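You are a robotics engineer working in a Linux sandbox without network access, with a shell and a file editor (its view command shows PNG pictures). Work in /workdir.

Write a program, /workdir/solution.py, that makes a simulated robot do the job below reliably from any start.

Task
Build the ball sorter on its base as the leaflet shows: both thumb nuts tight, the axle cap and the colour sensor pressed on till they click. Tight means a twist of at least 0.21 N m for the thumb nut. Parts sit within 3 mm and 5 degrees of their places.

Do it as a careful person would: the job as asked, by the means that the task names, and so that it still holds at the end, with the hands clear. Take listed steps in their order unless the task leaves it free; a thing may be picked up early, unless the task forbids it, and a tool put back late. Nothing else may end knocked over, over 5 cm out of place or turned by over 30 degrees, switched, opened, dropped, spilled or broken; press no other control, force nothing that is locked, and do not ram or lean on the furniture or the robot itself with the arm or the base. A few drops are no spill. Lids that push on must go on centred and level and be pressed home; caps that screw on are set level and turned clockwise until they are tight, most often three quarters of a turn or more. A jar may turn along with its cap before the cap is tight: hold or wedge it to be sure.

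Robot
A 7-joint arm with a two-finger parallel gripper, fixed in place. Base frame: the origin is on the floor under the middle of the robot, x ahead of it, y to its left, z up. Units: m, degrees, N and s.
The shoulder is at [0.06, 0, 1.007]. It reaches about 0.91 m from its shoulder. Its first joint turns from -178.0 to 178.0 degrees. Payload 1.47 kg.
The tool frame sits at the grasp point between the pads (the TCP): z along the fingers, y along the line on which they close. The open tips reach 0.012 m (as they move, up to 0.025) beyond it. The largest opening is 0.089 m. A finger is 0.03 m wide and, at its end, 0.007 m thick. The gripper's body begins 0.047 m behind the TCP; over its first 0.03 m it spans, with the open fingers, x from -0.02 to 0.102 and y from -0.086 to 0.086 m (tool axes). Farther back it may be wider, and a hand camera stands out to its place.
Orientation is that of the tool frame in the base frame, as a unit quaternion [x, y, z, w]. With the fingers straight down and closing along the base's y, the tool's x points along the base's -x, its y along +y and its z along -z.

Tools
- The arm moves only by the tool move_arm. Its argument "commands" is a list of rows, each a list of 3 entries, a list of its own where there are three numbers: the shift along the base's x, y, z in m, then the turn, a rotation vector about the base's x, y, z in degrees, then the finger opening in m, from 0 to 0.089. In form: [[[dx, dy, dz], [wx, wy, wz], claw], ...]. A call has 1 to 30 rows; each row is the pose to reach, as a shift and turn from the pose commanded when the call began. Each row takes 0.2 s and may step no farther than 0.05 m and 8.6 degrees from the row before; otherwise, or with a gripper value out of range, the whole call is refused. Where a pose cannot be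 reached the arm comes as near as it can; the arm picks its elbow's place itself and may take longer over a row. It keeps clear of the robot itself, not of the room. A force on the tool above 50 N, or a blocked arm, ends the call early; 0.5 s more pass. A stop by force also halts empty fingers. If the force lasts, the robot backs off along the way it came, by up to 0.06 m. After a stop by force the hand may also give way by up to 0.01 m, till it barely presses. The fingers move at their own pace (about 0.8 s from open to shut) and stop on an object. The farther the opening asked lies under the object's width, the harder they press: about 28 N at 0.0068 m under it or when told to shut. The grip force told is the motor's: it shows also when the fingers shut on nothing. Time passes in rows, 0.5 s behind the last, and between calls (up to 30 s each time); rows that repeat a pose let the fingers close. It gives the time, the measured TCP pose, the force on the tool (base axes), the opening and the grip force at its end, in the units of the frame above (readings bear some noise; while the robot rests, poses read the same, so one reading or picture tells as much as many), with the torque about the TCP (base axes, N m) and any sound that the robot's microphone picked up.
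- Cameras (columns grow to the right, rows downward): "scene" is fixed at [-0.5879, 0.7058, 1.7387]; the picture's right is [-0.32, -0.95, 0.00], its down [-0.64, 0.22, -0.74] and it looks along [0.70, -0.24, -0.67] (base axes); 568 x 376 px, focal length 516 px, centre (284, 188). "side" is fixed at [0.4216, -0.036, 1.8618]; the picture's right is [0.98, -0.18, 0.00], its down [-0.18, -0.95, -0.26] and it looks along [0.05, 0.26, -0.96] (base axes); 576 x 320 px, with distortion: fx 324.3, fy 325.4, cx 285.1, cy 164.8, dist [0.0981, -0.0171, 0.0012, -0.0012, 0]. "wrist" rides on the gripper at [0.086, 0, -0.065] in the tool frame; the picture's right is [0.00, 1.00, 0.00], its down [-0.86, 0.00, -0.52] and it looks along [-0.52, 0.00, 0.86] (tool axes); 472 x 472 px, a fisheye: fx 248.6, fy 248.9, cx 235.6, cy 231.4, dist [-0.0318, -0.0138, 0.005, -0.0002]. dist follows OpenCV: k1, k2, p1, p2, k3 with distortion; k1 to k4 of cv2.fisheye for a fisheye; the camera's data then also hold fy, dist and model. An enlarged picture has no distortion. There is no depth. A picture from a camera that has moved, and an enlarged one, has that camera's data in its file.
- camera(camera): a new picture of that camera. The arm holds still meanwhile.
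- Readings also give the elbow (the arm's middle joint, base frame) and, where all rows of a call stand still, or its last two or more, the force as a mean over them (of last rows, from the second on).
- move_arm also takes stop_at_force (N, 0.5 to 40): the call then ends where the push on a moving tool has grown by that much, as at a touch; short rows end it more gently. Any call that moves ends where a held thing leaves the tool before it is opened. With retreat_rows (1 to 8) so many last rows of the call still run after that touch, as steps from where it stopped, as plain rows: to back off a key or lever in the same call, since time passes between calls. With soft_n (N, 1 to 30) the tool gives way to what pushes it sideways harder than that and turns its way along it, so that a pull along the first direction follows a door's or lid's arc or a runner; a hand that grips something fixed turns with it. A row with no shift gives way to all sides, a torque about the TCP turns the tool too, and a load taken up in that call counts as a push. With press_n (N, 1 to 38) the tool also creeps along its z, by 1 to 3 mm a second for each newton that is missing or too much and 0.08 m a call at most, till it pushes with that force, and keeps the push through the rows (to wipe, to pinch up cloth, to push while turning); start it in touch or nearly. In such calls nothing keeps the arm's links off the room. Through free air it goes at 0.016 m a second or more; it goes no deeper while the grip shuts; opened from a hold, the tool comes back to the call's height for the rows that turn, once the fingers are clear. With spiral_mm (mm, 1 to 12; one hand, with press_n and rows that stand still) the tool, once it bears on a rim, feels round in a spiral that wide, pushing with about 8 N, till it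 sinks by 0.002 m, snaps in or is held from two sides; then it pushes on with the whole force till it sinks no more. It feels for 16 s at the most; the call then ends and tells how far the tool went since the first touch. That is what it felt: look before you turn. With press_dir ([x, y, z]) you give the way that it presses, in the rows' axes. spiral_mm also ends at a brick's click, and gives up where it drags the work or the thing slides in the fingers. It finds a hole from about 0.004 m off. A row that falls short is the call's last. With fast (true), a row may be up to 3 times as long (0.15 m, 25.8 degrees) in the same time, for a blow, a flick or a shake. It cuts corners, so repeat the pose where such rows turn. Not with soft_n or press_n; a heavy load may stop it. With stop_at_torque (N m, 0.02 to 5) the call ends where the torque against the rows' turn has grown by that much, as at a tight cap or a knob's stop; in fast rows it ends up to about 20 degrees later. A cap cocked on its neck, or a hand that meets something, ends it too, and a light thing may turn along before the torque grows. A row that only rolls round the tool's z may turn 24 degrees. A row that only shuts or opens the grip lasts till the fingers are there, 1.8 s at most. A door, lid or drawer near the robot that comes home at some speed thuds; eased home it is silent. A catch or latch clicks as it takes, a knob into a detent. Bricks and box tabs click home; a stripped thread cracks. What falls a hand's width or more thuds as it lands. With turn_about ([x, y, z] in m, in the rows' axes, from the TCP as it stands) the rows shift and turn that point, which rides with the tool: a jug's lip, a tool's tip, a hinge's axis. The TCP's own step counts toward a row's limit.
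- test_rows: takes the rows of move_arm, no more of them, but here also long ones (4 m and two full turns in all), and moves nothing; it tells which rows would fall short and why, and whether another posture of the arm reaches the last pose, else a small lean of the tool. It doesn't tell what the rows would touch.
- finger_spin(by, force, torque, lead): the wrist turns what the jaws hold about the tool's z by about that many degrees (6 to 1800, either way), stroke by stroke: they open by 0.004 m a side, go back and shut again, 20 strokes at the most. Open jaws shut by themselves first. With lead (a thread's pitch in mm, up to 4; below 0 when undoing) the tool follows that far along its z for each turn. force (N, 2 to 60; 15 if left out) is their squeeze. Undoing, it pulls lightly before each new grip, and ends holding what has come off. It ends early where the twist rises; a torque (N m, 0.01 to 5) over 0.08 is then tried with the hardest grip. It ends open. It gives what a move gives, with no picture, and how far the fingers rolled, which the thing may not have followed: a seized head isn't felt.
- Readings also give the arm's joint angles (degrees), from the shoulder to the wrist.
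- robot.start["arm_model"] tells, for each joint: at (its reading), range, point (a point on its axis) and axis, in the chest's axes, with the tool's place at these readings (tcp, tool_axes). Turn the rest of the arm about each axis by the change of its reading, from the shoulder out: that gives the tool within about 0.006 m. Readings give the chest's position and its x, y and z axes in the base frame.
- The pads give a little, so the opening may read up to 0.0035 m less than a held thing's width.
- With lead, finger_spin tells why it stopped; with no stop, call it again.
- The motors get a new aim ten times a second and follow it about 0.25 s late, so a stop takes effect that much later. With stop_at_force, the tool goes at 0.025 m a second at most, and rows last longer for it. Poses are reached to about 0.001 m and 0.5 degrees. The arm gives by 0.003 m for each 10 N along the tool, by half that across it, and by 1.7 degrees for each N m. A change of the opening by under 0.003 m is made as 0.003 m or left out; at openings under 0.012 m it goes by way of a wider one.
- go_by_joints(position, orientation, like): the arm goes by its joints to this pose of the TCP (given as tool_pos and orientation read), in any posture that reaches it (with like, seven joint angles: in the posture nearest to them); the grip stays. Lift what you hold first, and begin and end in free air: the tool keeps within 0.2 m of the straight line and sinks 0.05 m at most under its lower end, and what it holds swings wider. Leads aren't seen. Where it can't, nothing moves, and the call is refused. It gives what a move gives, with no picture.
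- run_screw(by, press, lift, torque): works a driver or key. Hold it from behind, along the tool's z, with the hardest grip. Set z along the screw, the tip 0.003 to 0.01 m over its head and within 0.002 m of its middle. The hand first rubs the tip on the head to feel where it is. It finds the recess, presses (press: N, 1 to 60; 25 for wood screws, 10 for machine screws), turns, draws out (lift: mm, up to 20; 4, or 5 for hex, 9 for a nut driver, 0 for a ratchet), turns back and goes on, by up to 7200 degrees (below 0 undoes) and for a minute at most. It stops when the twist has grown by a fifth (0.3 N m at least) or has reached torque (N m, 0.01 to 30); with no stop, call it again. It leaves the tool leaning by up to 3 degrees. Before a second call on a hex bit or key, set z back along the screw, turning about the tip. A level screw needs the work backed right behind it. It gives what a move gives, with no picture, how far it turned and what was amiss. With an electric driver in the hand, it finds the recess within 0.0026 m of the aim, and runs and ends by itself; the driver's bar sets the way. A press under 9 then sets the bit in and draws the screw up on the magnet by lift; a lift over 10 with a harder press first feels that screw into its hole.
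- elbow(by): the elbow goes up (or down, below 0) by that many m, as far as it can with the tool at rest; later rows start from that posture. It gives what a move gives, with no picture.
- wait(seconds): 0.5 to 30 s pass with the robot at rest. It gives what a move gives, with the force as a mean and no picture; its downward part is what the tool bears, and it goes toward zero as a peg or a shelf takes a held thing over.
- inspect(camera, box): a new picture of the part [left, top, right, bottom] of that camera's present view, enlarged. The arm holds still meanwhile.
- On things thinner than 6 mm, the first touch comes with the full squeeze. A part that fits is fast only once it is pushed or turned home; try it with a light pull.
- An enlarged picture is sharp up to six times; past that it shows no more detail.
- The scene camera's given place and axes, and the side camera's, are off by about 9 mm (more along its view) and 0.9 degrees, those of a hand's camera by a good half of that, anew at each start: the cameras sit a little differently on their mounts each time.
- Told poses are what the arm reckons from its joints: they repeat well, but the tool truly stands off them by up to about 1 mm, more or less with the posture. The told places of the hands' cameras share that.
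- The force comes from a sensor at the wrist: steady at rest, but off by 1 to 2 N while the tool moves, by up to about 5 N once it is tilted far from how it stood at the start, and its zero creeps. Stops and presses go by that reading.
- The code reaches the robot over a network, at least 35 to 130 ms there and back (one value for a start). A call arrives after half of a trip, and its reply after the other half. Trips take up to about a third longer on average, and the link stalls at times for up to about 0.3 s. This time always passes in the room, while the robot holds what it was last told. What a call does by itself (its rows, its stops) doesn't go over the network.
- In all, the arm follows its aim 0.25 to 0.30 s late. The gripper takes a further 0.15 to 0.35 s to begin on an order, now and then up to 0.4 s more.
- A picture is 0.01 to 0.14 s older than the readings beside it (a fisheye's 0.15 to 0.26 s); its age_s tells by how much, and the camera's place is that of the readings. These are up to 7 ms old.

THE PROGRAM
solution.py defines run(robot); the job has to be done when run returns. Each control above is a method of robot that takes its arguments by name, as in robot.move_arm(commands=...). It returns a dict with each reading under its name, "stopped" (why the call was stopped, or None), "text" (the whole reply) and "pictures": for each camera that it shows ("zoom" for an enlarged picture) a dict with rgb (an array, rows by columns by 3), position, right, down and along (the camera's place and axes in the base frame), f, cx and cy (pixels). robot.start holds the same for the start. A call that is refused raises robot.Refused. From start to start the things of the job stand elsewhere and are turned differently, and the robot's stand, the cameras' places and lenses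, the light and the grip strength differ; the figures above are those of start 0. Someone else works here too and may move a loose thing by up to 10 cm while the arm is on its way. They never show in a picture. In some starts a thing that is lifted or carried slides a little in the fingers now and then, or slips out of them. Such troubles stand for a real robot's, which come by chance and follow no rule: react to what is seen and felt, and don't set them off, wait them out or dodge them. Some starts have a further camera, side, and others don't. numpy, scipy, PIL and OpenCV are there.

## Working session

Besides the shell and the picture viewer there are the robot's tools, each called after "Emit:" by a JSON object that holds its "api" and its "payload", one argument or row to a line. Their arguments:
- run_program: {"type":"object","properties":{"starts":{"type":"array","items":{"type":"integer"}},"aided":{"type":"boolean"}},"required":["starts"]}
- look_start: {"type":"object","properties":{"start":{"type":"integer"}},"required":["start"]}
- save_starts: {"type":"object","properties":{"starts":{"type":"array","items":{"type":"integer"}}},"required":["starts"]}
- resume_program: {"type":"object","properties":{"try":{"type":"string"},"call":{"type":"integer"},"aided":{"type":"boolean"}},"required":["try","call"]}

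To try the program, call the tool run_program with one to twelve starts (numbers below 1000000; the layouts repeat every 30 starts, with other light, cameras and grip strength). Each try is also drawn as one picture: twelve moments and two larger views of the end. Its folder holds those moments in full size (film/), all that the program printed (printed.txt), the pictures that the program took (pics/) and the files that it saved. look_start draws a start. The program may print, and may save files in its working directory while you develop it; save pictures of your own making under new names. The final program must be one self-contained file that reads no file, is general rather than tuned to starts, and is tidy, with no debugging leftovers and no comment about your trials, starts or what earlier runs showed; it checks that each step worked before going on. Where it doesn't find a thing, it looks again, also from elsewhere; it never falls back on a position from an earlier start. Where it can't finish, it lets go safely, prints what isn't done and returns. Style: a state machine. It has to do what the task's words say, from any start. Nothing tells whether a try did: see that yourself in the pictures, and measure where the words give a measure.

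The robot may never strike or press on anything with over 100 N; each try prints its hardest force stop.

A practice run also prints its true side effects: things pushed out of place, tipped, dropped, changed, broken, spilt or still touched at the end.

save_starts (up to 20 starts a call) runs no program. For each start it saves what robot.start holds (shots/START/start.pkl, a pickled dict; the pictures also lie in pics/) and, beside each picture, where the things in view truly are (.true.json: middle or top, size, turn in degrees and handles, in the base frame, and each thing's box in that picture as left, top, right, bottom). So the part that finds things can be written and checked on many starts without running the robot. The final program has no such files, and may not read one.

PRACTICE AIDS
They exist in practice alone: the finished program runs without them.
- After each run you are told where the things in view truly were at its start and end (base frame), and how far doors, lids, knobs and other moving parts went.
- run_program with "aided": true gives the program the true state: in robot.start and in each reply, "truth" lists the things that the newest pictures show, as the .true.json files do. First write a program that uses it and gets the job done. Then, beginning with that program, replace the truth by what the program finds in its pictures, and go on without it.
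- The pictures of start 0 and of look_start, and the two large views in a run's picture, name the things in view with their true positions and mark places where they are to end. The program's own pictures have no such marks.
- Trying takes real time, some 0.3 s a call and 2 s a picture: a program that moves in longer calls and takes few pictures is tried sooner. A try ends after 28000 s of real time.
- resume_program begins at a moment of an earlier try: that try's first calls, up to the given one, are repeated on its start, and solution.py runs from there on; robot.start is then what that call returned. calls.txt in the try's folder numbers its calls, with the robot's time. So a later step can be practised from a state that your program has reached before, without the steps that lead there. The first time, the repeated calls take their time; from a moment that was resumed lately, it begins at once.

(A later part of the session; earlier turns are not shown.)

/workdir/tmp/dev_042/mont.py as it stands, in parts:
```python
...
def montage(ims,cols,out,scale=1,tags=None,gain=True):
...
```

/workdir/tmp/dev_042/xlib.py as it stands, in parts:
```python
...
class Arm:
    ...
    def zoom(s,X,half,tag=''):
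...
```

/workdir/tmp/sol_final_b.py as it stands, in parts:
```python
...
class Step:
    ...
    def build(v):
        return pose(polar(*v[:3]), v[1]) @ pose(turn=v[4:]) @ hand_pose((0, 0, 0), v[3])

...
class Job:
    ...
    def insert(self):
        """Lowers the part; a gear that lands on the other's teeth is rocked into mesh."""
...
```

```bash
cd /workdir && ls runs/044_start97/pics | head -8; cat runs/044_start97/pics/$(ls runs/044_start97/pics | grep json | sed -n 5p); python3 - <<'E'
import sys,cv2,glob,os
sys.path.insert(0,'/workdir/dev')
from mont import montage
fs=sorted(glob.glob('/workdir/runs/044_start97/film/*.png'))
ims=[cv2.imread(f)[...,::-1] for f in fs]; print(ims[0].shape)
h,w=ims[0].shape[:2]
montage([cv2.resize(im[int(.2*h):int(.65*h),int(.35*w):int(.8*w)],None,fx=1.6,fy=1.6) for im in [ims[i] for i in (0,5,6,7,8,11)]],3,'/workdir/tmp/a.png',1.0,[os.path.basename(fs[i]) for i in (0,5,6,7,8,11)],gain=False)
E
awk '$3=="s" && $4=="inspect"{n++; if($2>780&&$2<1000) printf "%s:%s:%s ", n,$1,$2}' runs/044_start97/calls.txt; cat dev/mont.py
```

```text
000_scene.json
000_scene.png
000_side.json
000_side.png
000_wrist.json
000_wrist.png
005_zoom.json
005_zoom.png
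{"position": [0.4715, 0.0399, 0.9759], "right": [-0.998, 0.0639, -0.0033], "down": [0.0374, 0.6254, 0.7794], "along": [0.0519, 0.7778, -0.6265], "f": 603.8, "cx": 233.2, "cy": 234.0, "age_s": 0.208}(400, 640, 3)
102:355:789.1 103:358:794.8 104:361:798.1 105:364:804.1 106:369:813.5 107:370:813.9 108:376:829.0 109:379:834.6 110:382:838.0 111:385:842.1 112:391:853.3 113:392:853.7 114:398:868.4 115:401:878.2 116:404:880.8 117:407:888.2 118:415:905.9 119:417:908.9 120:420:916.3 121:423:918.8 122:426:924.7 123:429:934.0 124:432:945.1 125:447:975.9 126:450:979.4 127:452:984.3 128:455:993.2 import sys,pickle,cv2,numpy as np
def montage(ims,cols,out,scale=1,tags=None,gain=True):
    h=max(i.shape[0] for i in ims); w=max(i.shape[1] for i in ims); L=[]
    for k,i in enumerate(ims):
        c=np.zeros((h,w,3),np.uint8); c[:i.shape[0],:i.shape[1]]=(255*(i/255.)**0.7).astype(np.uint8) if gain else i
        c=cv2.resize(c,None,fx=scale,fy=scale,interpolation=cv2.INTER_CUBIC if scale>1 else cv2.INTER_AREA)
        if tags: cv2.putText(c,str(tags[k]),(3,14),0,0.45,(255,255,0),1)
        L.append(c)
    while len(L)%cols: L.append(np.zeros_like(L[0]))
    cv2.imwrite(out,np.vstack([np.hstack(L[i:i+cols]) for i in range(0,len(L),cols)])[...,::-1])
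if __name__=='__main__':
    P=pickle.load(open(sys.argv[1],'rb')); idx=eval(sys.argv[2]) if sys.argv[2]!='all' else range(len(P))
    montage([P[i]['rgb'] for i in idx],int(sys.argv[3]),'tmp/a.png',float(sys.argv[4]) if len(sys.argv)>4 else 1,['%d %s'%(i,P[i]['tag']) for i in idx])
```

View /workdir/tmp/a.png

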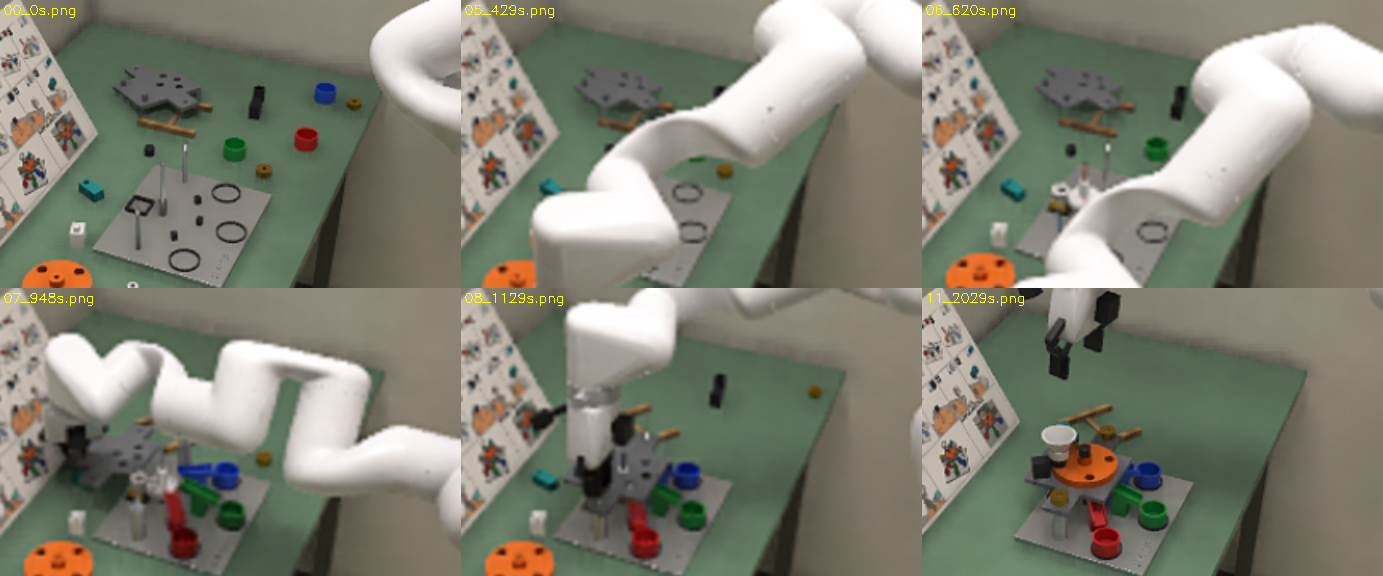

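```bash
cd /workdir && ls runs/044_start97/pics | grep png | tr '\n' ' ' | cut -c1-3500; sed -n 395,456p runs/044_start97/calls.txt | tr '\n' ';'; python3 - <<'E'
import sys,cv2,glob,os
sys.path.insert(0,'/workdir/dev')
from mont import montage
fs=sorted(glob.glob('/workdir/runs/044_start97/pics/*zoom.png'))
sel=fs[113:129]
montage([cv2.imread(f)[...,::-1] for f in sel],4,'/workdir/tmp/a.png',0.68,[os.path.basename(f) for f in sel],gain=True)
E
```

```text
000_scene.png 000_side.png 000_wrist.png 005_zoom.png 008_zoom.png 010_zoom.png 013_zoom.png 015_zoom.png 018_zoom.png 029_zoom.png 036_zoom.png 040_zoom.png 043_zoom.png 046_zoom.png 048_zoom.png 051_zoom.png 053_zoom.png 056_zoom.png 058_zoom.png 061_zoom.png 063_zoom.png 068_zoom.png 071_zoom.png 075_zoom.png 082_zoom.png 083_zoom.png 089_zoom.png 093_zoom.png 096_zoom.png 100_zoom.png 103_zoom.png 107_zoom.png 110_zoom.png 113_zoom.png 117_zoom.png 124_zoom.png 125_zoom.png 132_zoom.png 136_zoom.png 139_zoom.png 142_zoom.png 149_zoom.png 150_zoom.png 156_zoom.png 159_zoom.png 162_zoom.png 166_zoom.png 175_zoom.png 177_zoom.png 180_zoom.png 184_zoom.png 186_zoom.png 189_zoom.png 194_zoom.png 209_zoom.png 212_zoom.png 215_zoom.png 218_zoom.png 222_zoom.png 228_zoom.png 229_zoom.png 235_zoom.png 238_zoom.png 241_zoom.png 244_zoom.png 251_zoom.png 253_zoom.png 254_zoom.png 263_zoom.png 266_zoom.png 268_zoom.png 271_zoom.png 275_zoom.png 285_zoom.png 288_zoom.png 291_zoom.png 294_zoom.png 298_zoom.png 305_zoom.png 306_zoom.png 311_zoom.png 314_zoom.png 317_zoom.png 321_zoom.png 327_zoom.png 328_zoom.png 333_zoom.png 336_zoom.png 340_zoom.png 343_zoom.png 349_zoom.png 350_zoom.png 355_zoom.png 358_zoom.png 362_zoom.png 365_zoom.png 372_zoom.png 373_zoom.png 378_zoom.png 381_zoom.png 384_zoom.png 388_zoom.png 393_zoom.png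 394_zoom.png 399_zoom.png 402_zoom.png 405_zoom.png 408_zoom.png 414_zoom.png 415_zoom.png 421_zoom.png 424_zoom.png 427_zoom.png 430_zoom.png 437_zoom.png 438_zoom.png 444_zoom.png 447_zoom.png 450_zoom.png 453_zoom.png 462_zoom.png 464_zoom.png 467_zoom.png 470_zoom.png 473_zoom.png 476_zoom.png 479_zoom.png 495_zoom.png 498_zoom.png 500_zoom.png 503_zoom.png 507_zoom.png 515_zoom.png 517_zoom.png 520_zoom.png 523_zoom.png 525_zoom.png 528_zoom.png 532_zoom.png 538_zoom.png 539_zoom.png 543_zoom.png 546_zoom.png 549_zoom.png 552_zoom.png 555_zoom.png 562_zoom.png 563_zoom.png 580_zoom.png 583_zoom.png 586_zoom.png 589_zoom.png 597_zoom.png 600_zoom.png 603_zoom.png 606_zoom.png 608_zoom.png 611_zoom.png 614_zoom.png 619_zoom.png 620_zoom.png 636_zoom.png 639_zoom.png 642_zoom.png 645_zoom.png 651_zoom.png 652_zoom.png 657_zoom.png 660_zoom.png 662_zoom.png 665_zoom.png 668_zoom.png 670_zoom.png 673_zoom.png 684_zoom.png 686_zoom.png 688_zoom.png 691_zoom.png 694_zoom.png 696_zoom.png 699_zoom.png 702_zoom.png 704_zoom.png 706_zoom.png 708_zoom.png 713_zoom.png 717_zoom.png 720_zoom.png 722_zoom.png 725_zoom.png 728_zoom.png 734_zoom.png 735_zoom.png 740_zoom.png 743_zoom.png 746_zoom.png 749_zoom.png 755_zoom.png 756_zoom.png 763_zoom.png 766_zoom.png 769_zoom.png 772_zoom.png 778_zoom.png 779_zoom.png 791_zoom.png 794_zoom.png 797_zoom.png 799_zoom.png 802_zoom.png 806_zoom.png 813_zoom.png 814_zoom.png 821_zoom.png 824_zoom.png 827_zoom.png 830_zoom.png 835_zoom.png 836_zoom.png 849_zoom.png 852_zoom.png 
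395 865.1 s move_arm;396 866.5 s move_arm;397 868.3 s move_arm;398 868.4 s inspect;399 875.3 s move_arm;400 878.1 s move_arm;401 878.2 s inspect;402 879.6 s move_arm;403 880.7 s move_arm;404 880.8 s inspect;405 887.1 s move_arm;406 888.1 s move_arm;407 888.2 s inspect;408 891.5 s move_arm;409 893.6 s move_arm;410 895.4 s move_arm;411 899.0 s move_arm;412 900.4 s move_arm;413 902.2 s move_arm;414 905.9 s move_arm;415 905.9 s inspect;416 908.8 s move_arm;417 908.9 s inspect;418 915.2 s move_arm;419 916.2 s move_arm;420 916.3 s inspect;421 917.5 s move_arm;422 918.7 s move_arm;423 918.8 s inspect;424 923.6 s move_arm;425 924.6 s move_arm;426 924.7 s inspect;427 931.8 s move_arm;428 934.0 s move_arm;429 934.0 s inspect;430 944.1 s move_arm;431 945.1 s move_arm;432 945.1 s inspect;433 947.9 s move_arm;434 949.5 s move_arm;435 951.3 s move_arm;436 953.1 s move_arm;437 956.6 s move_arm;438 958.0 s move_arm;439 960.4 s move_arm;440 961.8 s move_arm;441 964.2 s move_arm;442 966.1 s move_arm;443 969.1 s move_arm;444 972.1 s go_by_joints;445 974.2 s move_arm;446 975.8 s move_arm;447 975.9 s inspect;448 978.3 s move_arm;449 979.3 s move_arm;450 979.4 s inspect;451 984.2 s move_arm;452 984.3 s inspect;453 991.3 s move_arm;454 993.1 s move_arm;455 993.2 s inspect;456 1011.9 s move_arm;
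```

View /workdir/tmp/a.png

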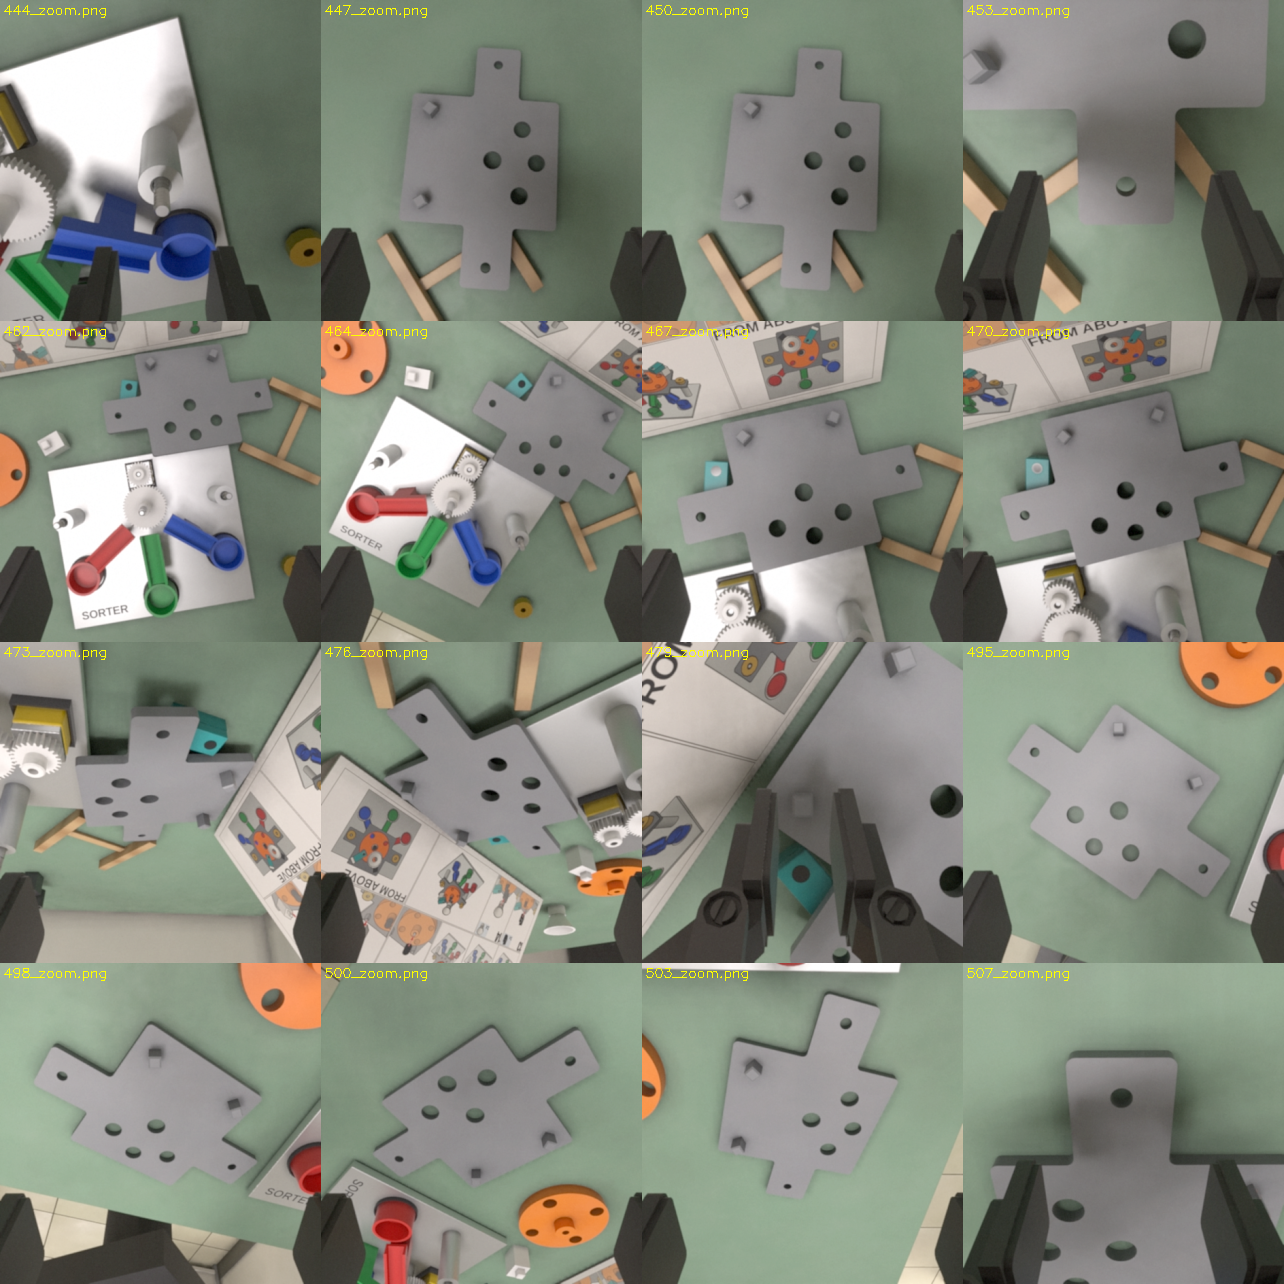

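```bash
cd /workdir && python3 dev/build.py '{"until":12}' && grep -n "^DEV" solution.py; sed -n 60,102p dev/dbg.py | cut -c1-220
```

```text
2189:DEV = {"until":12}
def topple(job):
    i = STEPS.index(job.step); _toppled.add(i); rng = np.random.default_rng(int(job.arm.reply['time'] * 10))
    arm, room = job.arm, job.room
    if DEV.get('onbase'):
        point = room.place(job.step)[:3, 3] + np.r_[rng.uniform(-0.07, 0.07, 2), 0]
    else:
        point = room.clearings(arm.pose[:3, 3], [])[0]
    T = hand_pose(point, bearing(point) + rng.choice([-90, 90]) + rng.uniform(-60, 60), rng.uniform(*DEV.get('lean', (45, 65)))) @ pose(turn=(rng.uniform(-15, 15), 0, 0))
    cloud = np.vstack([hand_cloud(0.06), apply(job.held, job.part.kind.rough.cloud(0.004))])
    T = raised(T, rng.uniform(*DEV.get('height', (0.015, 0.05))) - room.relief().gap(apply(T, cloud), 12))
    job.go(T); arm.grip(arm.opening + 0.02)
    raise Dropped

def study(job):
    checkpoint(job); job.arm.claw = WIDE
    for name in DEV['study']:
        job.step = next(s for s in STEPS if s.kind.name == name)
        part = min(job.candidates(), key=lambda s: abs(radius(s.middle) - 0.48)); k = part.kind
        P = [job.view(part.middle, d, 0.75 * k.size.max(), turn, slope) for d, turn, slope in ((0.2, 0, 0), (0.18, 0, 50), (0.18, 70, 60), (0.18, 140, 45), (0.18, -70, 65), (0.18, -140, 45))]
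        keep(job, 'study', P, [(k.shape, part.pose)])

def report(job, tag='', names=('feed tube', 'hopper')):
    room = job.room
    th = job.robot.camera(camera='scene').get('truth')
    if not th: return
    if isinstance(th, dict): th = th.get('things') or sum((v if isinstance(v, list) else v.get('things', []) for v in th.values()), [])
    nominal = {}; R = []
    for s in STEPS:
        T = (nominal[s.carrier] if s.carrier else np.eye(4)) @ s.place; nominal[s.kind] = T
        m = apply(room.base @ T, s.kind.middle)
        c = [t for t in th if t['name'].split()[-1] == s.kind.name.split()[-1] and np.linalg.norm(t['centre'] - m) < 0.012]
        if c:
            t = min(c, key=lambda t: np.linalg.norm(t['centre'] - m)); d = (t['centre'] - m) @ room.base[:3, :3] * 1000
            R.append((s.kind.name, d, t['tilt'], T, wrap(t.get('turn', t.get('yaw', 0)) - heading((room.base @ T)[:, 0]), 90)))
    ref = [r[1] for r in R if r[0] in ('pocket disc', 'large gear', 'deck plate', 'pillar')]
    off = np.mean(ref, 0) if ref else 0
    log(job, 'report', tag, '; '.join('%s %s t%s y%.0f' % (n, ((d - off) @ T[:3, :3]).round(1).tolist(), t, y) for n, d, t, T, y in R if names is None and (np.linalg.norm(d - off) > 1.2 or t > 1) or names and n in names)


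_dragged = set()
def drag_due(job):
    i = STEPS.index(job.step)
    if i in DEV.get('drag', ()) and i not in _dragged: _dragged.add(i); return True
```

Emit:
{"api": "run_program", "payload": {
  "starts": [97]
}}

```text
start 97: the program ran to its end; ended at 602 s after 317 calls; force stops 0; side effects: none; picture: runs/045_start97/film.png
truly, at the start (base frame, m): motor middle [0.082, 0.544, 0.763], turned 117.0 degrees; small gear middle [0.292, 0.606, 0.75], turned -60.0 degrees; large gear middle [0.343, 0.467, 0.761], turned -24.0 degrees; chute middle [0.189, 0.617, 0.769], turned -41.0 degrees; catch cup middle [0.627, 0.014, 0.754], turned 175.0 degrees; chute middle [0.224, 0.698, 0.769], turned -4.0 degrees; catch cup middle [0.646, 0.156, 0.754], turned -63.0 degrees; chute middle [0.279, 0.409, 0.769], turned 73.0 degrees; catch cup middle [0.762, -0.103, 0.754], turned 19.0 degrees; pillar middle [0.199, 0.39, 0.771], turned -171.0 degrees; pillar middle [0.221, 0.488, 0.771], turned 178.0 degrees; deck plate middle [0.906, 0.215, 0.764], turned 10.0 degrees; pocket disc middle [0.417, 0.566, 0.754], turned 64.0 degrees; feed tube middle [0.769, 0.05, 0.763], turned -37.0 degrees; hopper middle [0.457, 0.716, 0.761], turned 131.0 degrees; sensor bracket middle [0.515, 0.503, 0.76], turned 155.0 degrees
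truly, at the end (base frame, m): motor middle [0.55, 0.38, 0.775], turned 45.0 degrees; small gear middle [0.55, 0.38, 0.791], turned -88.0 degrees; large gear middle [0.519, 0.35, 0.802], turned -88.0 degrees; chute middle [0.452, 0.356, 0.781], turned 175.0 degrees; catch cup middle [0.395, 0.361, 0.766], turned -175.0 degrees; chute middle [0.472, 0.303, 0.781], turned -135.0 degrees; catch cup middle [0.432, 0.262, 0.766], turned -47.0 degrees; chute middle [0.525, 0.283, 0.781], turned -85.0 degrees; catch cup middle [0.53, 0.226, 0.766], turned 97.0 degrees; pillar middle [0.45, 0.42, 0.783], turned 159.0 degrees; pillar middle [0.589, 0.281, 0.783], turned 134.0 degrees; deck plate middle [0.526, 0.358, 0.825], turned -45.0 degrees; pocket disc middle [0.417, 0.566, 0.754], turned 64.0 degrees; feed tube middle [0.769, 0.05, 0.763], turned -37.0 degrees; hopper middle [0.457, 0.716, 0.761], turned 131.0 degrees; sensor bracket middle [0.515, 0.503, 0.76], turned 155.0 degrees
The ball sorter is built.
```

```bash
cd /workdir && ls -la solution.py tmp/sol_final_b.py
grep -n "deck" runs/045_start97/log.txt | cut -c1-220
cat > solution.py <<'E'
def run(robot):
    print(robot.start["text"][:900])
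    for c in ("scene", "side", "wrist"):
        r = robot.camera(camera=c)
    robot.inspect(camera="scene", box=[200, 60, 420, 260])
E
python3 - <<'E'
import json
for n in ('453','462'):
    print(open(f'/workdir/runs/044_start97/pics/{n}_zoom.json').read())
E
sed -n 372,392p runs/044_start97/calls.txt | tr '\n' ';'
```

```text
-rw-r--r-- 1 agent agent 117685 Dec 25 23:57 solution.py
-rw-r--r-- 1 agent agent 105355 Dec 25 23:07 tmp/sol_final_b.py
75:  570 deck plate: at [0.906 0.216 0.764] tilt 6 free [('deck plate', 0.7)] 
76:  570 deck plate: grasp deck plate fit w 44 cost 6.6 lean 18 roll -4
77:  577 deck plate: pre (-0.7 1.3 -0.1 | -0.0 -0.0 0.0) sup 0.37 J [11.9, 62.8, 5.2, 48.9, -7.4, 50.7, 7.2]
78:  588 deck plate: held (1.4 -0.9 0.9 | 0.0 0.3 0.4) sup 0.57 0.66 
79:  598 deck plate: insert entry 47.0 (-0.2 -0.3 0.7 | 0.1 0.4 -0.2) F [0.1, 0.2, 0.2] stopped in row 5: th base (-0.3 0.5 0.1 | 0.0 0.0 -0.0) 0.61 0.61
80:  598 deck plate: held (0.0 -0.0 -0.0 | 0.0 -0.0 -0.0) sup 0.71 0.71 
81:  598 deck plate: offset (0.2 0.7 -0.1 | 0.0 -0.4 0.2)
82:  602 deck plate: verify (-0.8 0.2 0.0 | 0.0 0.0 0.3) sup 0.63 
{"position": [0.8761, 0.2001, 0.9165], "right": [0.1687, -0.9857, 0.0009], "down": [-0.9602, -0.1642, 0.2259], "along": [-0.2225, -0.039, -0.9742], "f": 520.7, "cx": 227.7, "cy": 172.4, "age_s": 0.224}
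{"position": [0.5588, 0.3537, 1.1779], "right": [0.5799, -0.8147, 0.0035], "down": [-0.8147, -0.5799, 0.0043], "along": [-0.0015, -0.0053, -1.0], "f": 449.8, "cx": 236.0, "cy": 235.6, "age_s": 0.215}
372 822.9 s move_arm;373 825.3 s move_arm;374 827.1 s move_arm;375 828.9 s move_arm;376 829.0 s inspect;377 832.2 s move_arm;378 834.6 s move_arm;379 834.6 s inspect;380 836.9 s move_arm;381 837.9 s move_arm;382 838.0 s inspect;383 840.8 s move_arm;384 842.0 s move_arm;385 842.1 s inspect;386 845.1 s move_arm;387 846.5 s move_arm;388 848.3 s move_arm;389 852.2 s move_arm;390 853.2 s move_arm;391 853.3 s inspect;392 853.7 s inspect;
```

Emit:
{"api": "resume_program", "payload": {
  "try": "044_start97",
  "call": 410
}}

```text
start 97: the program ran to its end; ended at 896 s after 4 calls; force stops 0; side effects: sort deck is still touched; picture: runs/046_start97/film.png
truly, at the start (base frame, m): motor middle [0.082, 0.544, 0.763], turned 117.0 degrees; small gear middle [0.292, 0.606, 0.75], turned -60.0 degrees; large gear middle [0.343, 0.467, 0.761], turned -24.0 degrees; chute middle [0.189, 0.617, 0.769], turned -41.0 degrees; catch cup middle [0.627, 0.014, 0.754], turned 175.0 degrees; chute middle [0.224, 0.698, 0.769], turned -4.0 degrees; catch cup middle [0.646, 0.156, 0.754], turned -63.0 degrees; chute middle [0.279, 0.409, 0.769], turned 73.0 degrees; catch cup middle [0.762, -0.103, 0.754], turned 19.0 degrees; pillar middle [0.199, 0.39, 0.771], turned -171.0 degrees; pillar middle [0.221, 0.488, 0.771], turned 178.0 degrees; deck plate middle [0.906, 0.215, 0.764], turned 10.0 degrees; pocket disc middle [0.417, 0.566, 0.754], turned 64.0 degrees; feed tube middle [0.769, 0.05, 0.763], turned -37.0 degrees; hopper middle [0.457, 0.716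, 0.761], turned 131.0 degrees; sensor bracket middle [0.515, 0.503, 0.76], turned 155.0 degrees
truly, at the end (base frame, m): motor middle [0.55, 0.381, 0.775], turned 45.0 degrees; small gear middle [0.55, 0.381, 0.791], turned -87.0 degrees; large gear middle [0.52, 0.351, 0.802], turned -21.0 degrees; chute middle [0.452, 0.356, 0.781], turned 171.0 degrees; catch cup middle [0.395, 0.362, 0.766], turned -175.0 degrees; chute middle [0.472, 0.303, 0.781], turned -135.0 degrees; catch cup middle [0.431, 0.262, 0.766], turned -48.0 degrees; chute middle [0.525, 0.283, 0.781], turned -85.0 degrees; catch cup middle [0.531, 0.226, 0.766], turned 98.0 degrees; pillar middle [0.451, 0.42, 0.783], turned 159.0 degrees; pillar middle [0.589, 0.281, 0.783], turned 133.0 degrees; deck plate middle [0.906, 0.213, 0.766], turned 9.0 degrees; pocket disc middle [0.431, 0.56, 0.754], turned 71.0 degrees; feed tube middle [0.769, 0.05, 0.763], turned -37.0 degrees; hopper middle [0.457, 0.716, 0.761], turned 131.0 degrees; sensor bracket middle [0.515, 0.503, 0.76], turned 155.0 degrees
time: 895.4
tool_pos: [0.815, 0.1878, 0.8021]
orientation: [0.984, 0.083, 0.156, -0.012]
wrist_force: [0.6, 0.0, -1.0]
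ft_torque: [-0.08, 0.09, -0.02]
gripper_width: 0.0436
gripper_force: 26.1
joint angles: [24.8, 66.2, -22.4, 50.2, 23.5, 49.0, -4.2]
elbow: [0.33, 0.1021, 1.0809]
joints allow a turn about the tool's z of: [190.0, -190.0]
chest position: [-0.0, 0.0001, 1.007]
chest axes: [[1.0, 0.0, 0.0], [0.0, 1.0, 0.0], [0.0, 0.0, 1.0]]
```

Emit:
{"api": "resume_program", "payload": {
  "try": "044_start97",
  "call": 411
}}

```text
start 97: the program ran to its end; ended at 899 s after 4 calls; force stops 0; side effects: sort rest was pushed out of place; picture: runs/047_start97/film.png
truly, at the start (base frame, m): motor middle [0.082, 0.544, 0.763], turned 117.0 degrees; small gear middle [0.292, 0.606, 0.75], turned -60.0 degrees; large gear middle [0.343, 0.467, 0.761], turned -24.0 degrees; chute middle [0.189, 0.617, 0.769], turned -41.0 degrees; catch cup middle [0.627, 0.014, 0.754], turned 175.0 degrees; chute middle [0.224, 0.698, 0.769], turned -4.0 degrees; catch cup middle [0.646, 0.156, 0.754], turned -63.0 degrees; chute middle [0.279, 0.409, 0.769], turned 73.0 degrees; catch cup middle [0.762, -0.103, 0.754], turned 19.0 degrees; pillar middle [0.199, 0.39, 0.771], turned -171.0 degrees; pillar middle [0.221, 0.488, 0.771], turned 178.0 degrees; deck plate middle [0.906, 0.215, 0.764], turned 10.0 degrees; pocket disc middle [0.417, 0.566, 0.754], turned 64.0 degrees; feed tube middle [0.769, 0.05, 0.763], turned -37.0 degrees; hopper middle [0.457, 0.716, 0.761], turned 131.0 degrees; sensor bracket middle [0.515, 0.503, 0.76], turned 155.0 degrees
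truly, at the end (base frame, m): motor middle [0.549, 0.381, 0.775], turned 45.0 degrees; small gear middle [0.549, 0.381, 0.791], turned -86.0 degrees; large gear middle [0.52, 0.351, 0.802], turned -21.0 degrees; chute middle [0.452, 0.356, 0.781], turned 171.0 degrees; catch cup middle [0.395, 0.362, 0.766], turned -175.0 degrees; chute middle [0.472, 0.303, 0.781], turned -135.0 degrees; catch cup middle [0.431, 0.263, 0.766], turned -48.0 degrees; chute middle [0.525, 0.283, 0.781], turned -85.0 degrees; catch cup middle [0.531, 0.226, 0.766], turned 99.0 degrees; pillar middle [0.45, 0.42, 0.783], turned 159.0 degrees; pillar middle [0.588, 0.281, 0.783], turned 166.0 degrees; deck plate middle [0.673, 0.388, 0.766], turned -45.0 degrees; pocket disc middle [0.431, 0.56, 0.754], turned 71.0 degrees; feed tube middle [0.769, 0.05, 0.763], turned -37.0 degrees; hopper middle [0.457, 0.716, 0.761], turned 131.0 degrees; sensor bracket middle [0.515, 0.503, 0.76], turned 155.0 degrees
time: 899.0
tool_pos: [0.4801, 0.4099, 0.8972]
orientation: [0.917, -0.348, 0.18, 0.076]
wrist_force: [0.2, -0.5, 0.2]
ft_torque: [0.02, 0.04, 0.01]
gripper_width: 0.0297
gripper_force: 2.1
joint angles: [93.4, 39.6, -53.3, 93.8, 9.4, 60.7, 84.1]
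elbow: [0.09, 0.2131, 1.2129]
joints allow a turn about the tool's z of: [110.0, -280.0]
chest position: [0.0001, 0.0001, 1.007]
chest axes: [[1.0, 0.0001, -0.0001], [-0.0001, 1.0, 0.0], [0.0001, 0.0, 1.0]]
stopped in row 15: the held thing left the tool; the commanded pose is now the measured one
```

Emit:
{"api": "resume_program", "payload": {
  "try": "044_start97",
  "call": 412
}}

```text
start 97: the program ran to its end; ended at 901 s after 4 calls; force stops 0; side effects: sort rest was pushed out of place; picture: runs/048_start97/film.png
truly, at the start (base frame, m): motor middle [0.082, 0.544, 0.763], turned 117.0 degrees; small gear middle [0.292, 0.606, 0.75], turned -60.0 degrees; large gear middle [0.343, 0.467, 0.761], turned -24.0 degrees; chute middle [0.189, 0.617, 0.769], turned -41.0 degrees; catch cup middle [0.627, 0.014, 0.754], turned 175.0 degrees; chute middle [0.224, 0.698, 0.769], turned -4.0 degrees; catch cup middle [0.646, 0.156, 0.754], turned -63.0 degrees; chute middle [0.279, 0.409, 0.769], turned 73.0 degrees; catch cup middle [0.762, -0.103, 0.754], turned 19.0 degrees; pillar middle [0.199, 0.39, 0.771], turned -171.0 degrees; pillar middle [0.221, 0.488, 0.771], turned 178.0 degrees; deck plate middle [0.906, 0.215, 0.764], turned 10.0 degrees; pocket disc middle [0.417, 0.566, 0.754], turned 64.0 degrees; feed tube middle [0.769, 0.05, 0.763], turned -37.0 degrees; hopper middle [0.457, 0.716, 0.761], turned 131.0 degrees; sensor bracket middle [0.515, 0.503, 0.76], turned 155.0 degrees
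truly, at the end (base frame, m): motor middle [0.549, 0.381, 0.775], turned 45.0 degrees; small gear middle [0.549, 0.381, 0.791], turned -86.0 degrees; large gear middle [0.52, 0.351, 0.802], turned -21.0 degrees; chute middle [0.452, 0.356, 0.781], turned 171.0 degrees; catch cup middle [0.395, 0.362, 0.766], turned -175.0 degrees; chute middle [0.472, 0.303, 0.781], turned -135.0 degrees; catch cup middle [0.431, 0.263, 0.766], turned -48.0 degrees; chute middle [0.525, 0.283, 0.781], turned -85.0 degrees; catch cup middle [0.531, 0.226, 0.766], turned 99.0 degrees; pillar middle [0.45, 0.42, 0.783], turned 159.0 degrees; pillar middle [0.588, 0.281, 0.783], turned 166.0 degrees; deck plate middle [0.673, 0.388, 0.766], turned -45.0 degrees; pocket disc middle [0.431, 0.56, 0.754], turned 71.0 degrees; feed tube middle [0.769, 0.05, 0.763], turned -37.0 degrees; hopper middle [0.457, 0.716, 0.761], turned 131.0 degrees; sensor bracket middle [0.515, 0.503, 0.76], turned 155.0 degrees
time: 900.4
tool_pos: [0.4797, 0.4095, 0.9471]
orientation: [0.918, -0.346, 0.179, 0.075]
wrist_force: [0.3, 0.2, 0.3]
ft_torque: [-0.04, 0.06, -0.02]
gripper_width: 0.0
gripper_force: 20.7
joint angles: [93.8, 36.1, -54.9, 89.9, 7.0, 66.8, 83.6]
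elbow: [0.09, 0.2001, 1.2259]
joints allow a turn about the tool's z of: [120.0, -280.0]
chest position: [-0.0, 0.0001, 1.007]
chest axes: [[1.0, 0.0, 0.0], [0.0, 1.0, 0.0], [0.0, 0.0, 1.0]]
```

```bash
cd /workdir && ls runs/046_start97/pics runs/047_start97/pics; python3 - <<'E'
import sys,cv2,glob,os
sys.path.insert(0,'/workdir/dev')
from mont import montage
fs=[f for r in ('046','047') for f in sorted(glob.glob(f'/workdir/runs/{r}_start97/pics/*.png')) if '000_' not in f and 'scene' not in f]
montage([cv2.imread(f)[...,::-1] for f in fs],3,'/workdir/tmp/a.png',0.8,[f[14:17]+os.path.basename(f) for f in fs],gain=True)
E
grep -h "deck plate: \(held\|grasp\|DROP\)" runs/0[34]*/log.txt | cut -c1-150 | awk '{ $1=""; print }' | head -150 | grep -v "held (-\?0\.[0-9] -\?0\.[0-9] -\?0\.[0-9] | -\?0\.[0-9] -\?0\.[0-9] -\?0\.[0-9])" | head -120; grep -n "^DECK" -A6 dev/kit.py; grep -n "class Grip" -A16 dev/kit.py; grep -n "def deck" -A14 dev/kit.py
```

```text
runs/046_start97/pics:
458_scene.json
458_scene.png
459_side.json
459_side.png
460_wrist.json
460_wrist.png
461_zoom.json
461_zoom.png

runs/047_start97/pics:
460_scene.json
460_scene.png
461_side.json
461_side.png
462_wrist.json
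462_wrist.png
463_zoom.json
463_zoom.png
 deck plate: grasp deck plate direct w 44 cost 7.7 lean 24 roll -70
 deck plate: grasp deck plate direct w 44 cost 3.0 lean 0 roll 46
 deck plate: grasp deck plate direct w 44 cost 6.2 lean 18 roll 27
 deck plate: held (0.0 0.2 1.1 | 0.0 0.3 -0.3) sup 0.55 0.65 TRUE d [2.0, 0.6, 0.2] tilt 1
 deck plate: grasp deck plate w 44 cost 29.2 lean 30 roll -75
 deck plate: grasp deck plate w 44 cost 30.6 lean 31 roll 48
 deck plate: grasp deck plate w 44 cost 12.0 lean 24 roll 87
 deck plate: grasp deck plate w 44 cost 33.5 lean 18 roll -74
 deck plate: grasp deck plate w 44 cost 33.5 lean 18 roll -81
 deck plate: grasp deck plate w 44 cost 35.4 lean 60 roll -104
 deck plate: grasp deck plate w 44 cost 33.5 lean 18 roll -81
 deck plate: grasp deck plate direct w 44 cost 4.3 lean 9 roll 87
 deck plate: held (-2.3 0.3 0.6 | -0.1 4.8 0.1) sup 0.23 0.70 TRUE d [1.7, 0.0, 0.9] tilt 5
 deck plate: grasp deck plate w 44 cost 33.4 lean 18 roll 61
 deck plate: DROPPED at [-0.274 -0.104 0.124] stopped in row 26: the held thing left the tool; the commanded pose is now the measured one
 deck plate: grasp deck plate direct w 44 cost 7.8 lean 24 roll -82
 deck plate: grasp deck plate direct w 44 cost 5.7 lean 15 roll 34
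 deck plate: held (-0.4 1.0 0.0 | -0.0 0.0 -0.1) sup 0.57 0.62 0.63 TRUE d [-0.7, -0.3, -0.6] tilt 1
 deck plate: grasp deck plate direct w 44 cost 4.7 lean 2 roll 36
 deck plate: grasp deck plate direct w 44 cost 5.0 lean 10 roll 17
 deck plate: grasp colour sensor w 45 cost 2.6 lean 8 roll 13
 deck plate: grasp deck plate direct w 44 cost 6.8 lean 16 roll -58
 deck plate: held (0.3 0.1 -0.0 | 0.1 -1.9 0.5) sup 0.58 0.73 TRUE d [0.8, 1.2, 0.1] tilt 0
 deck plate: grasp deck plate fit w 44 cost 7.5 lean 12 roll 25
 deck plate: held (2.0 -0.1 -2.9 | 0.0 -0.9 0.1) sup 0.41 0.63 TRUE d [2.6, -0.1, 0.0] tilt 2
 deck plate: grasp deck plate fit w 44 cost 3.1 lean 1 roll -62
 deck plate: DROPPED at [0.29 0.023 0.077] stopped in row 3: the held thing left the tool; the commanded pose is now the measured one
 deck plate: grasp deck plate fit w 44 cost 3.0 lean 0 roll -65
 deck plate: held (-1.2 0.5 -0.8 | 0.1 0.1 -0.1) sup 0.64 0.74 TRUE d [0.2, 1.2, 0.2] tilt 0
 deck plate: grasp sensor bracket move w 22 cost 1.5 lean 0 roll 62
 deck plate: DROPPED at [-0.22 0.06 0.007] stopped in row 7: the held thing left the tool; the commanded pose is now the measured one
 deck plate: grasp deck plate fit w 44 cost 4.1 lean 8 roll 57
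 deck plate: held (0.2 1.1 -0.1 | 0.0 0.1 -0.2) sup 0.74 0.75 TRUE d [0.1, -0.6, 0.3] tilt 0
 deck plate: grasp deck plate fit w 44 cost 3.1 lean 0 roll -76
 deck plate: grasp deck plate fit w 44 cost 3.1 lean 0 roll -73
 deck plate: held (-0.4 -0.0 -0.3 | -0.1 2.1 0.3) sup 0.54 0.76 TRUE d [0.1, 0.8, 0.5] tilt 2
 deck plate: grasp deck plate fit w 44 cost 3.1 lean 0 roll -52
 deck plate: grasp colour sensor move w 45 cost 1.8 lean 0 roll -36
 deck plate: grasp deck plate fit w 44 cost 5.0 lean 10 roll 17
 deck plate: held (-0.2 0.2 -0.1 | -0.0 1.3 0.1) sup 0.72 0.77 TRUE d [0.7, 1.0, 0.7] tilt 2
 deck plate: held (0.1 0.1 -0.5 | -0.1 -1.8 0.4) sup 0.59 0.75 TRUE d [0.6, 0.9, -0.8] tilt 0
 deck plate: grasp deck plate fit w 44 cost 4.6 lean 8 roll -53
 deck plate: grasp colour sensor move w 45 cost 1.4 lean 0 roll -10
 deck plate: grasp deck plate fit w 44 cost 3.2 lean 0 roll -61
 deck plate: held (2.4 -0.5 -0.7 | -0.0 0.1 0.0) sup 0.67 0.76 TRUE d [-0.0, 0.4, -0.5] tilt 0
 deck plate: grasp deck plate fit w 44 cost 3.0 lean 2 roll 20
 deck plate: grasp deck plate fit w 44 cost 3.0 lean 0 roll 31
 deck plate: grasp deck plate fit w 44 cost 3.1 lean 0 roll -55
 deck plate: held (1.2 -0.3 -0.1 | 0.0 0.1 0.1) sup 0.72 0.76 TRUE d [-0.8, -0.6, -0.9] tilt 0
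 deck plate: grasp deck plate fit w 44 cost 3.0 lean 0 roll -38
 deck plate: held (0.8 -0.3 -1.1 | 0.1 -0.2 0.2) sup 0.55 0.75 TRUE d [-1.1, 0.6, 0.5] tilt 0
 deck plate: held (-0.3 -0.1 -0.2 | -0.0 1.7 -0.1) sup 0.62 0.77 TRUE d [-1.0, 0.0, 0.3] tilt 2
 deck plate: grasp deck plate fit w 44 cost 3.7 lean 6 roll 22
 deck plate: grasp deck plate fit w 44 cost 7.3 lean 24 roll -67
 deck plate: held (-1.3 0.6 -0.1 | -0.1 0.3 -0.2) sup 0.70 0.71 TRUE d [0.2, 1.1, -0.5] tilt 1
 deck plate: grasp deck plate fit w 44 cost 3.0 lean 0 roll -49
 deck plate: held (-1.8 0.6 -0.0 | 0.1 -0.0 0.1) sup 0.63 0.62 TRUE d [0.9, -0.0, 0.1] tilt 0
 deck plate: grasp deck plate fit w 44 cost 6.6 lean 16 roll -61
 deck plate: held (-1.0 0.0 -0.1 | 0.0 0.2 -0.2) sup 0.72 0.75 TRUE d [-0.5, 1.2, -0.6] tilt 0
 deck plate: grasp deck plate fit w 44 cost 5.6 lean 8 roll -42
 deck plate: grasp deck plate move w 10 cost 7.2 lean 19 roll -65
 deck plate: grasp deck plate fit w 44 cost 2.8 lean 0 roll 47
 deck plate: held (-1.3 -0.9 -0.0 | -0.0 -0.3 -0.2) sup 0.65 0.66 TRUE d [-0.1, -1.9, 0.5] tilt 0
 deck plate: grasp colour sensor move w 45 cost 1.4 lean 0 roll 29
 deck plate: DROPPED at [-0.196 0.059 0.027] stopped in row 9: the held thing left the tool; the commanded pose is now the measured one
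 deck plate: grasp deck plate fit w 44 cost 2.9 lean 0 roll -37
 deck plate: held (1.0 -0.7 -0.1 | -0.0 0.2 0.0) sup 0.76 0.77 TRUE d [0.3, -0.9, -0.8] tilt 0
 deck plate: grasp deck plate fit w 44 cost 7.5 lean 24 roll 37
 deck plate: grasp deck plate fit w 44 cost 6.6 lean 18 roll -4
 deck plate: grasp deck plate fit w 44 cost 7.0 lean 8 roll -1
 deck plate: held (-0.2 0.1 -0.0 | -0.0 1.7 -0.1) sup 0.48 0.63 TRUE d [-0.1, -1.0, -0.1] tilt 2
 deck plate: grasp deck plate fit w 44 cost 2.9 lean 0 roll -51
 deck plate: grasp colour sensor move w 45 cost 2.7 lean 8 roll 13
 deck plate: grasp deck plate fit w 44 cost 6.8 lean 16 roll -58
 deck plate: held (-0.7 1.0 0.0 | 0.1 -0.1 -0.2) sup 0.66 0.66 TRUE d [0.4, 0.0, 0.4] tilt 0
 deck plate: grasp deck plate move w 44 cost 7.9 lean 18 roll -4
 deck plate: DROPPED at [-0.024 0.011 0.141] None
 deck plate: grasp deck plate move w 10 cost 5.7 lean 17 roll -13
 deck plate: grasp deck plate fit w 44 cost 3.0 lean 0 roll 47
 deck plate: held (0.6 0.7 0.1 | 0.1 3.3 0.0) sup 0.31 0.71 TRUE d [-1.2, -0.1, -0.8] tilt 3
 deck plate: grasp deck plate fit w 44 cost 3.7 lean 6 roll 22
 deck plate: held (-0.0 1.0 0.0 | -0.0 0.0 -0.5) sup 0.67 0.67 TRUE d [-0.4, 1.0, 0.2] tilt 0
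 deck plate: grasp deck plate fit w 44 cost 7.7 lean 24 roll -70
 deck plate: grasp deck plate fit w 44 cost 3.0 lean 0 roll -62
 deck plate: grasp deck plate fit w 44 cost 3.0 lean 0 roll 46
 deck plate: grasp sensor bracket move w 22 cost 1.5 lean 0 roll 62
 deck plate: grasp deck plate fit w 44 cost 4.0 lean 8 roll 57
 deck plate: grasp deck plate fit w 44 cost 6.3 lean 19 roll 27
 deck plate: grasp deck plate fit w 44 cost 3.1 lean 0 roll -74
 deck plate: held (1.1 -0.1 -0.2 | 0.0 0.4 0.3) sup 0.75 0.77
 deck plate: held (-0.2 -0.1 -0.5 | -0.1 2.1 0.1) sup 0.54 0.77
 deck plate: held (0.6 0.1 -1.0 | 0.1 -0.7 1.1) sup 0.64 0.76
 deck plate: grasp deck plate fit w 44 cost 3.0 lean 0 roll -52
159:DECK = Kind("deck plate", "grey", deck(), 360,
160-            [Grip(44, 0, 8, 90, side * x, cost=(x - 82) / 10, under=12) for side in (-1, 1) for x in (82, 90, 100)],
161-            [Grip(10, 9, 22, 35 * side + turn, -43.6 * side, 62.3, cost=3 - turn / 30)
162-             for side in (-1, 1) for turn in (0, 90)], inverts=False)
163-NUT = Kind("thumb nut", "yellow", tube(9.3, 4.3, 0, 6, 20) + tube(14.95, 4.3, 6, 18, 24), ROUND, [Grip(29.6, 6, 18)])
164-DISC = Kind("pocket disc", "orange", disc(), 90, [Grip(24, 15.5, 28)], inverts=False)
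165-CAP = Kind("axle cap", "black", axle_cap(), ROUND, [Grip(20, 4, 17)], [Grip(20, 1, 17)])
85:class Grip:
86-    """Where the pads may close, in mm: over (x, y), between two heights, along `across` (None: any direction).
87-
88-    A leaning hand reaches up to `under` below the lower height, so that more than a corner of each pad bears.
89-    """
90-    width: float
91-    low: float
92-    high: float
93-    across: float = None
94-    x: float = 0.0
95-    y: float = 0.0
96-    cost: float = 0.0
97-    under: float = 0.0
98-
99-
100-@dataclass(eq=False)
101-class Kind:
28:def deck():
29-    half = [(62, -62), (62, -22), (116, -22), (116, 22), (62, 22), (62, 82)]
30-    rim = np.array(half + [(-x, y) for x, y in half[::-1]], float)
31-    shape = loft([np.c_[rim, np.zeros(12)], np.c_[rim, np.full(12, 8)]]) + mark(circle(8.6, 8, 24))
32-    for angle in (-50, 0, 50):
33-        shape += mark(circle(8.1, 8, 24)).at(y=-42).turned(angle)
34-    for side in (-1, 1):
35-        shape += mark(circle(4.4, 8, 24)).at(x=98 * side) + peg(10, 8, 23, 1.2).at(y=76).turned(35 * side)
36-    return shape
37-
38-
39-def disc():
40-    shape = lathe([(54, 0), (54, 14), (12, 14), (12, 28), (4.3, 28), (4.3, 0)], True, 60)
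41-    for angle in range(0, 360, 90):
42-        shape += mark(circle(8.3, 14, 24)).at(x=42).turned(angle)
```

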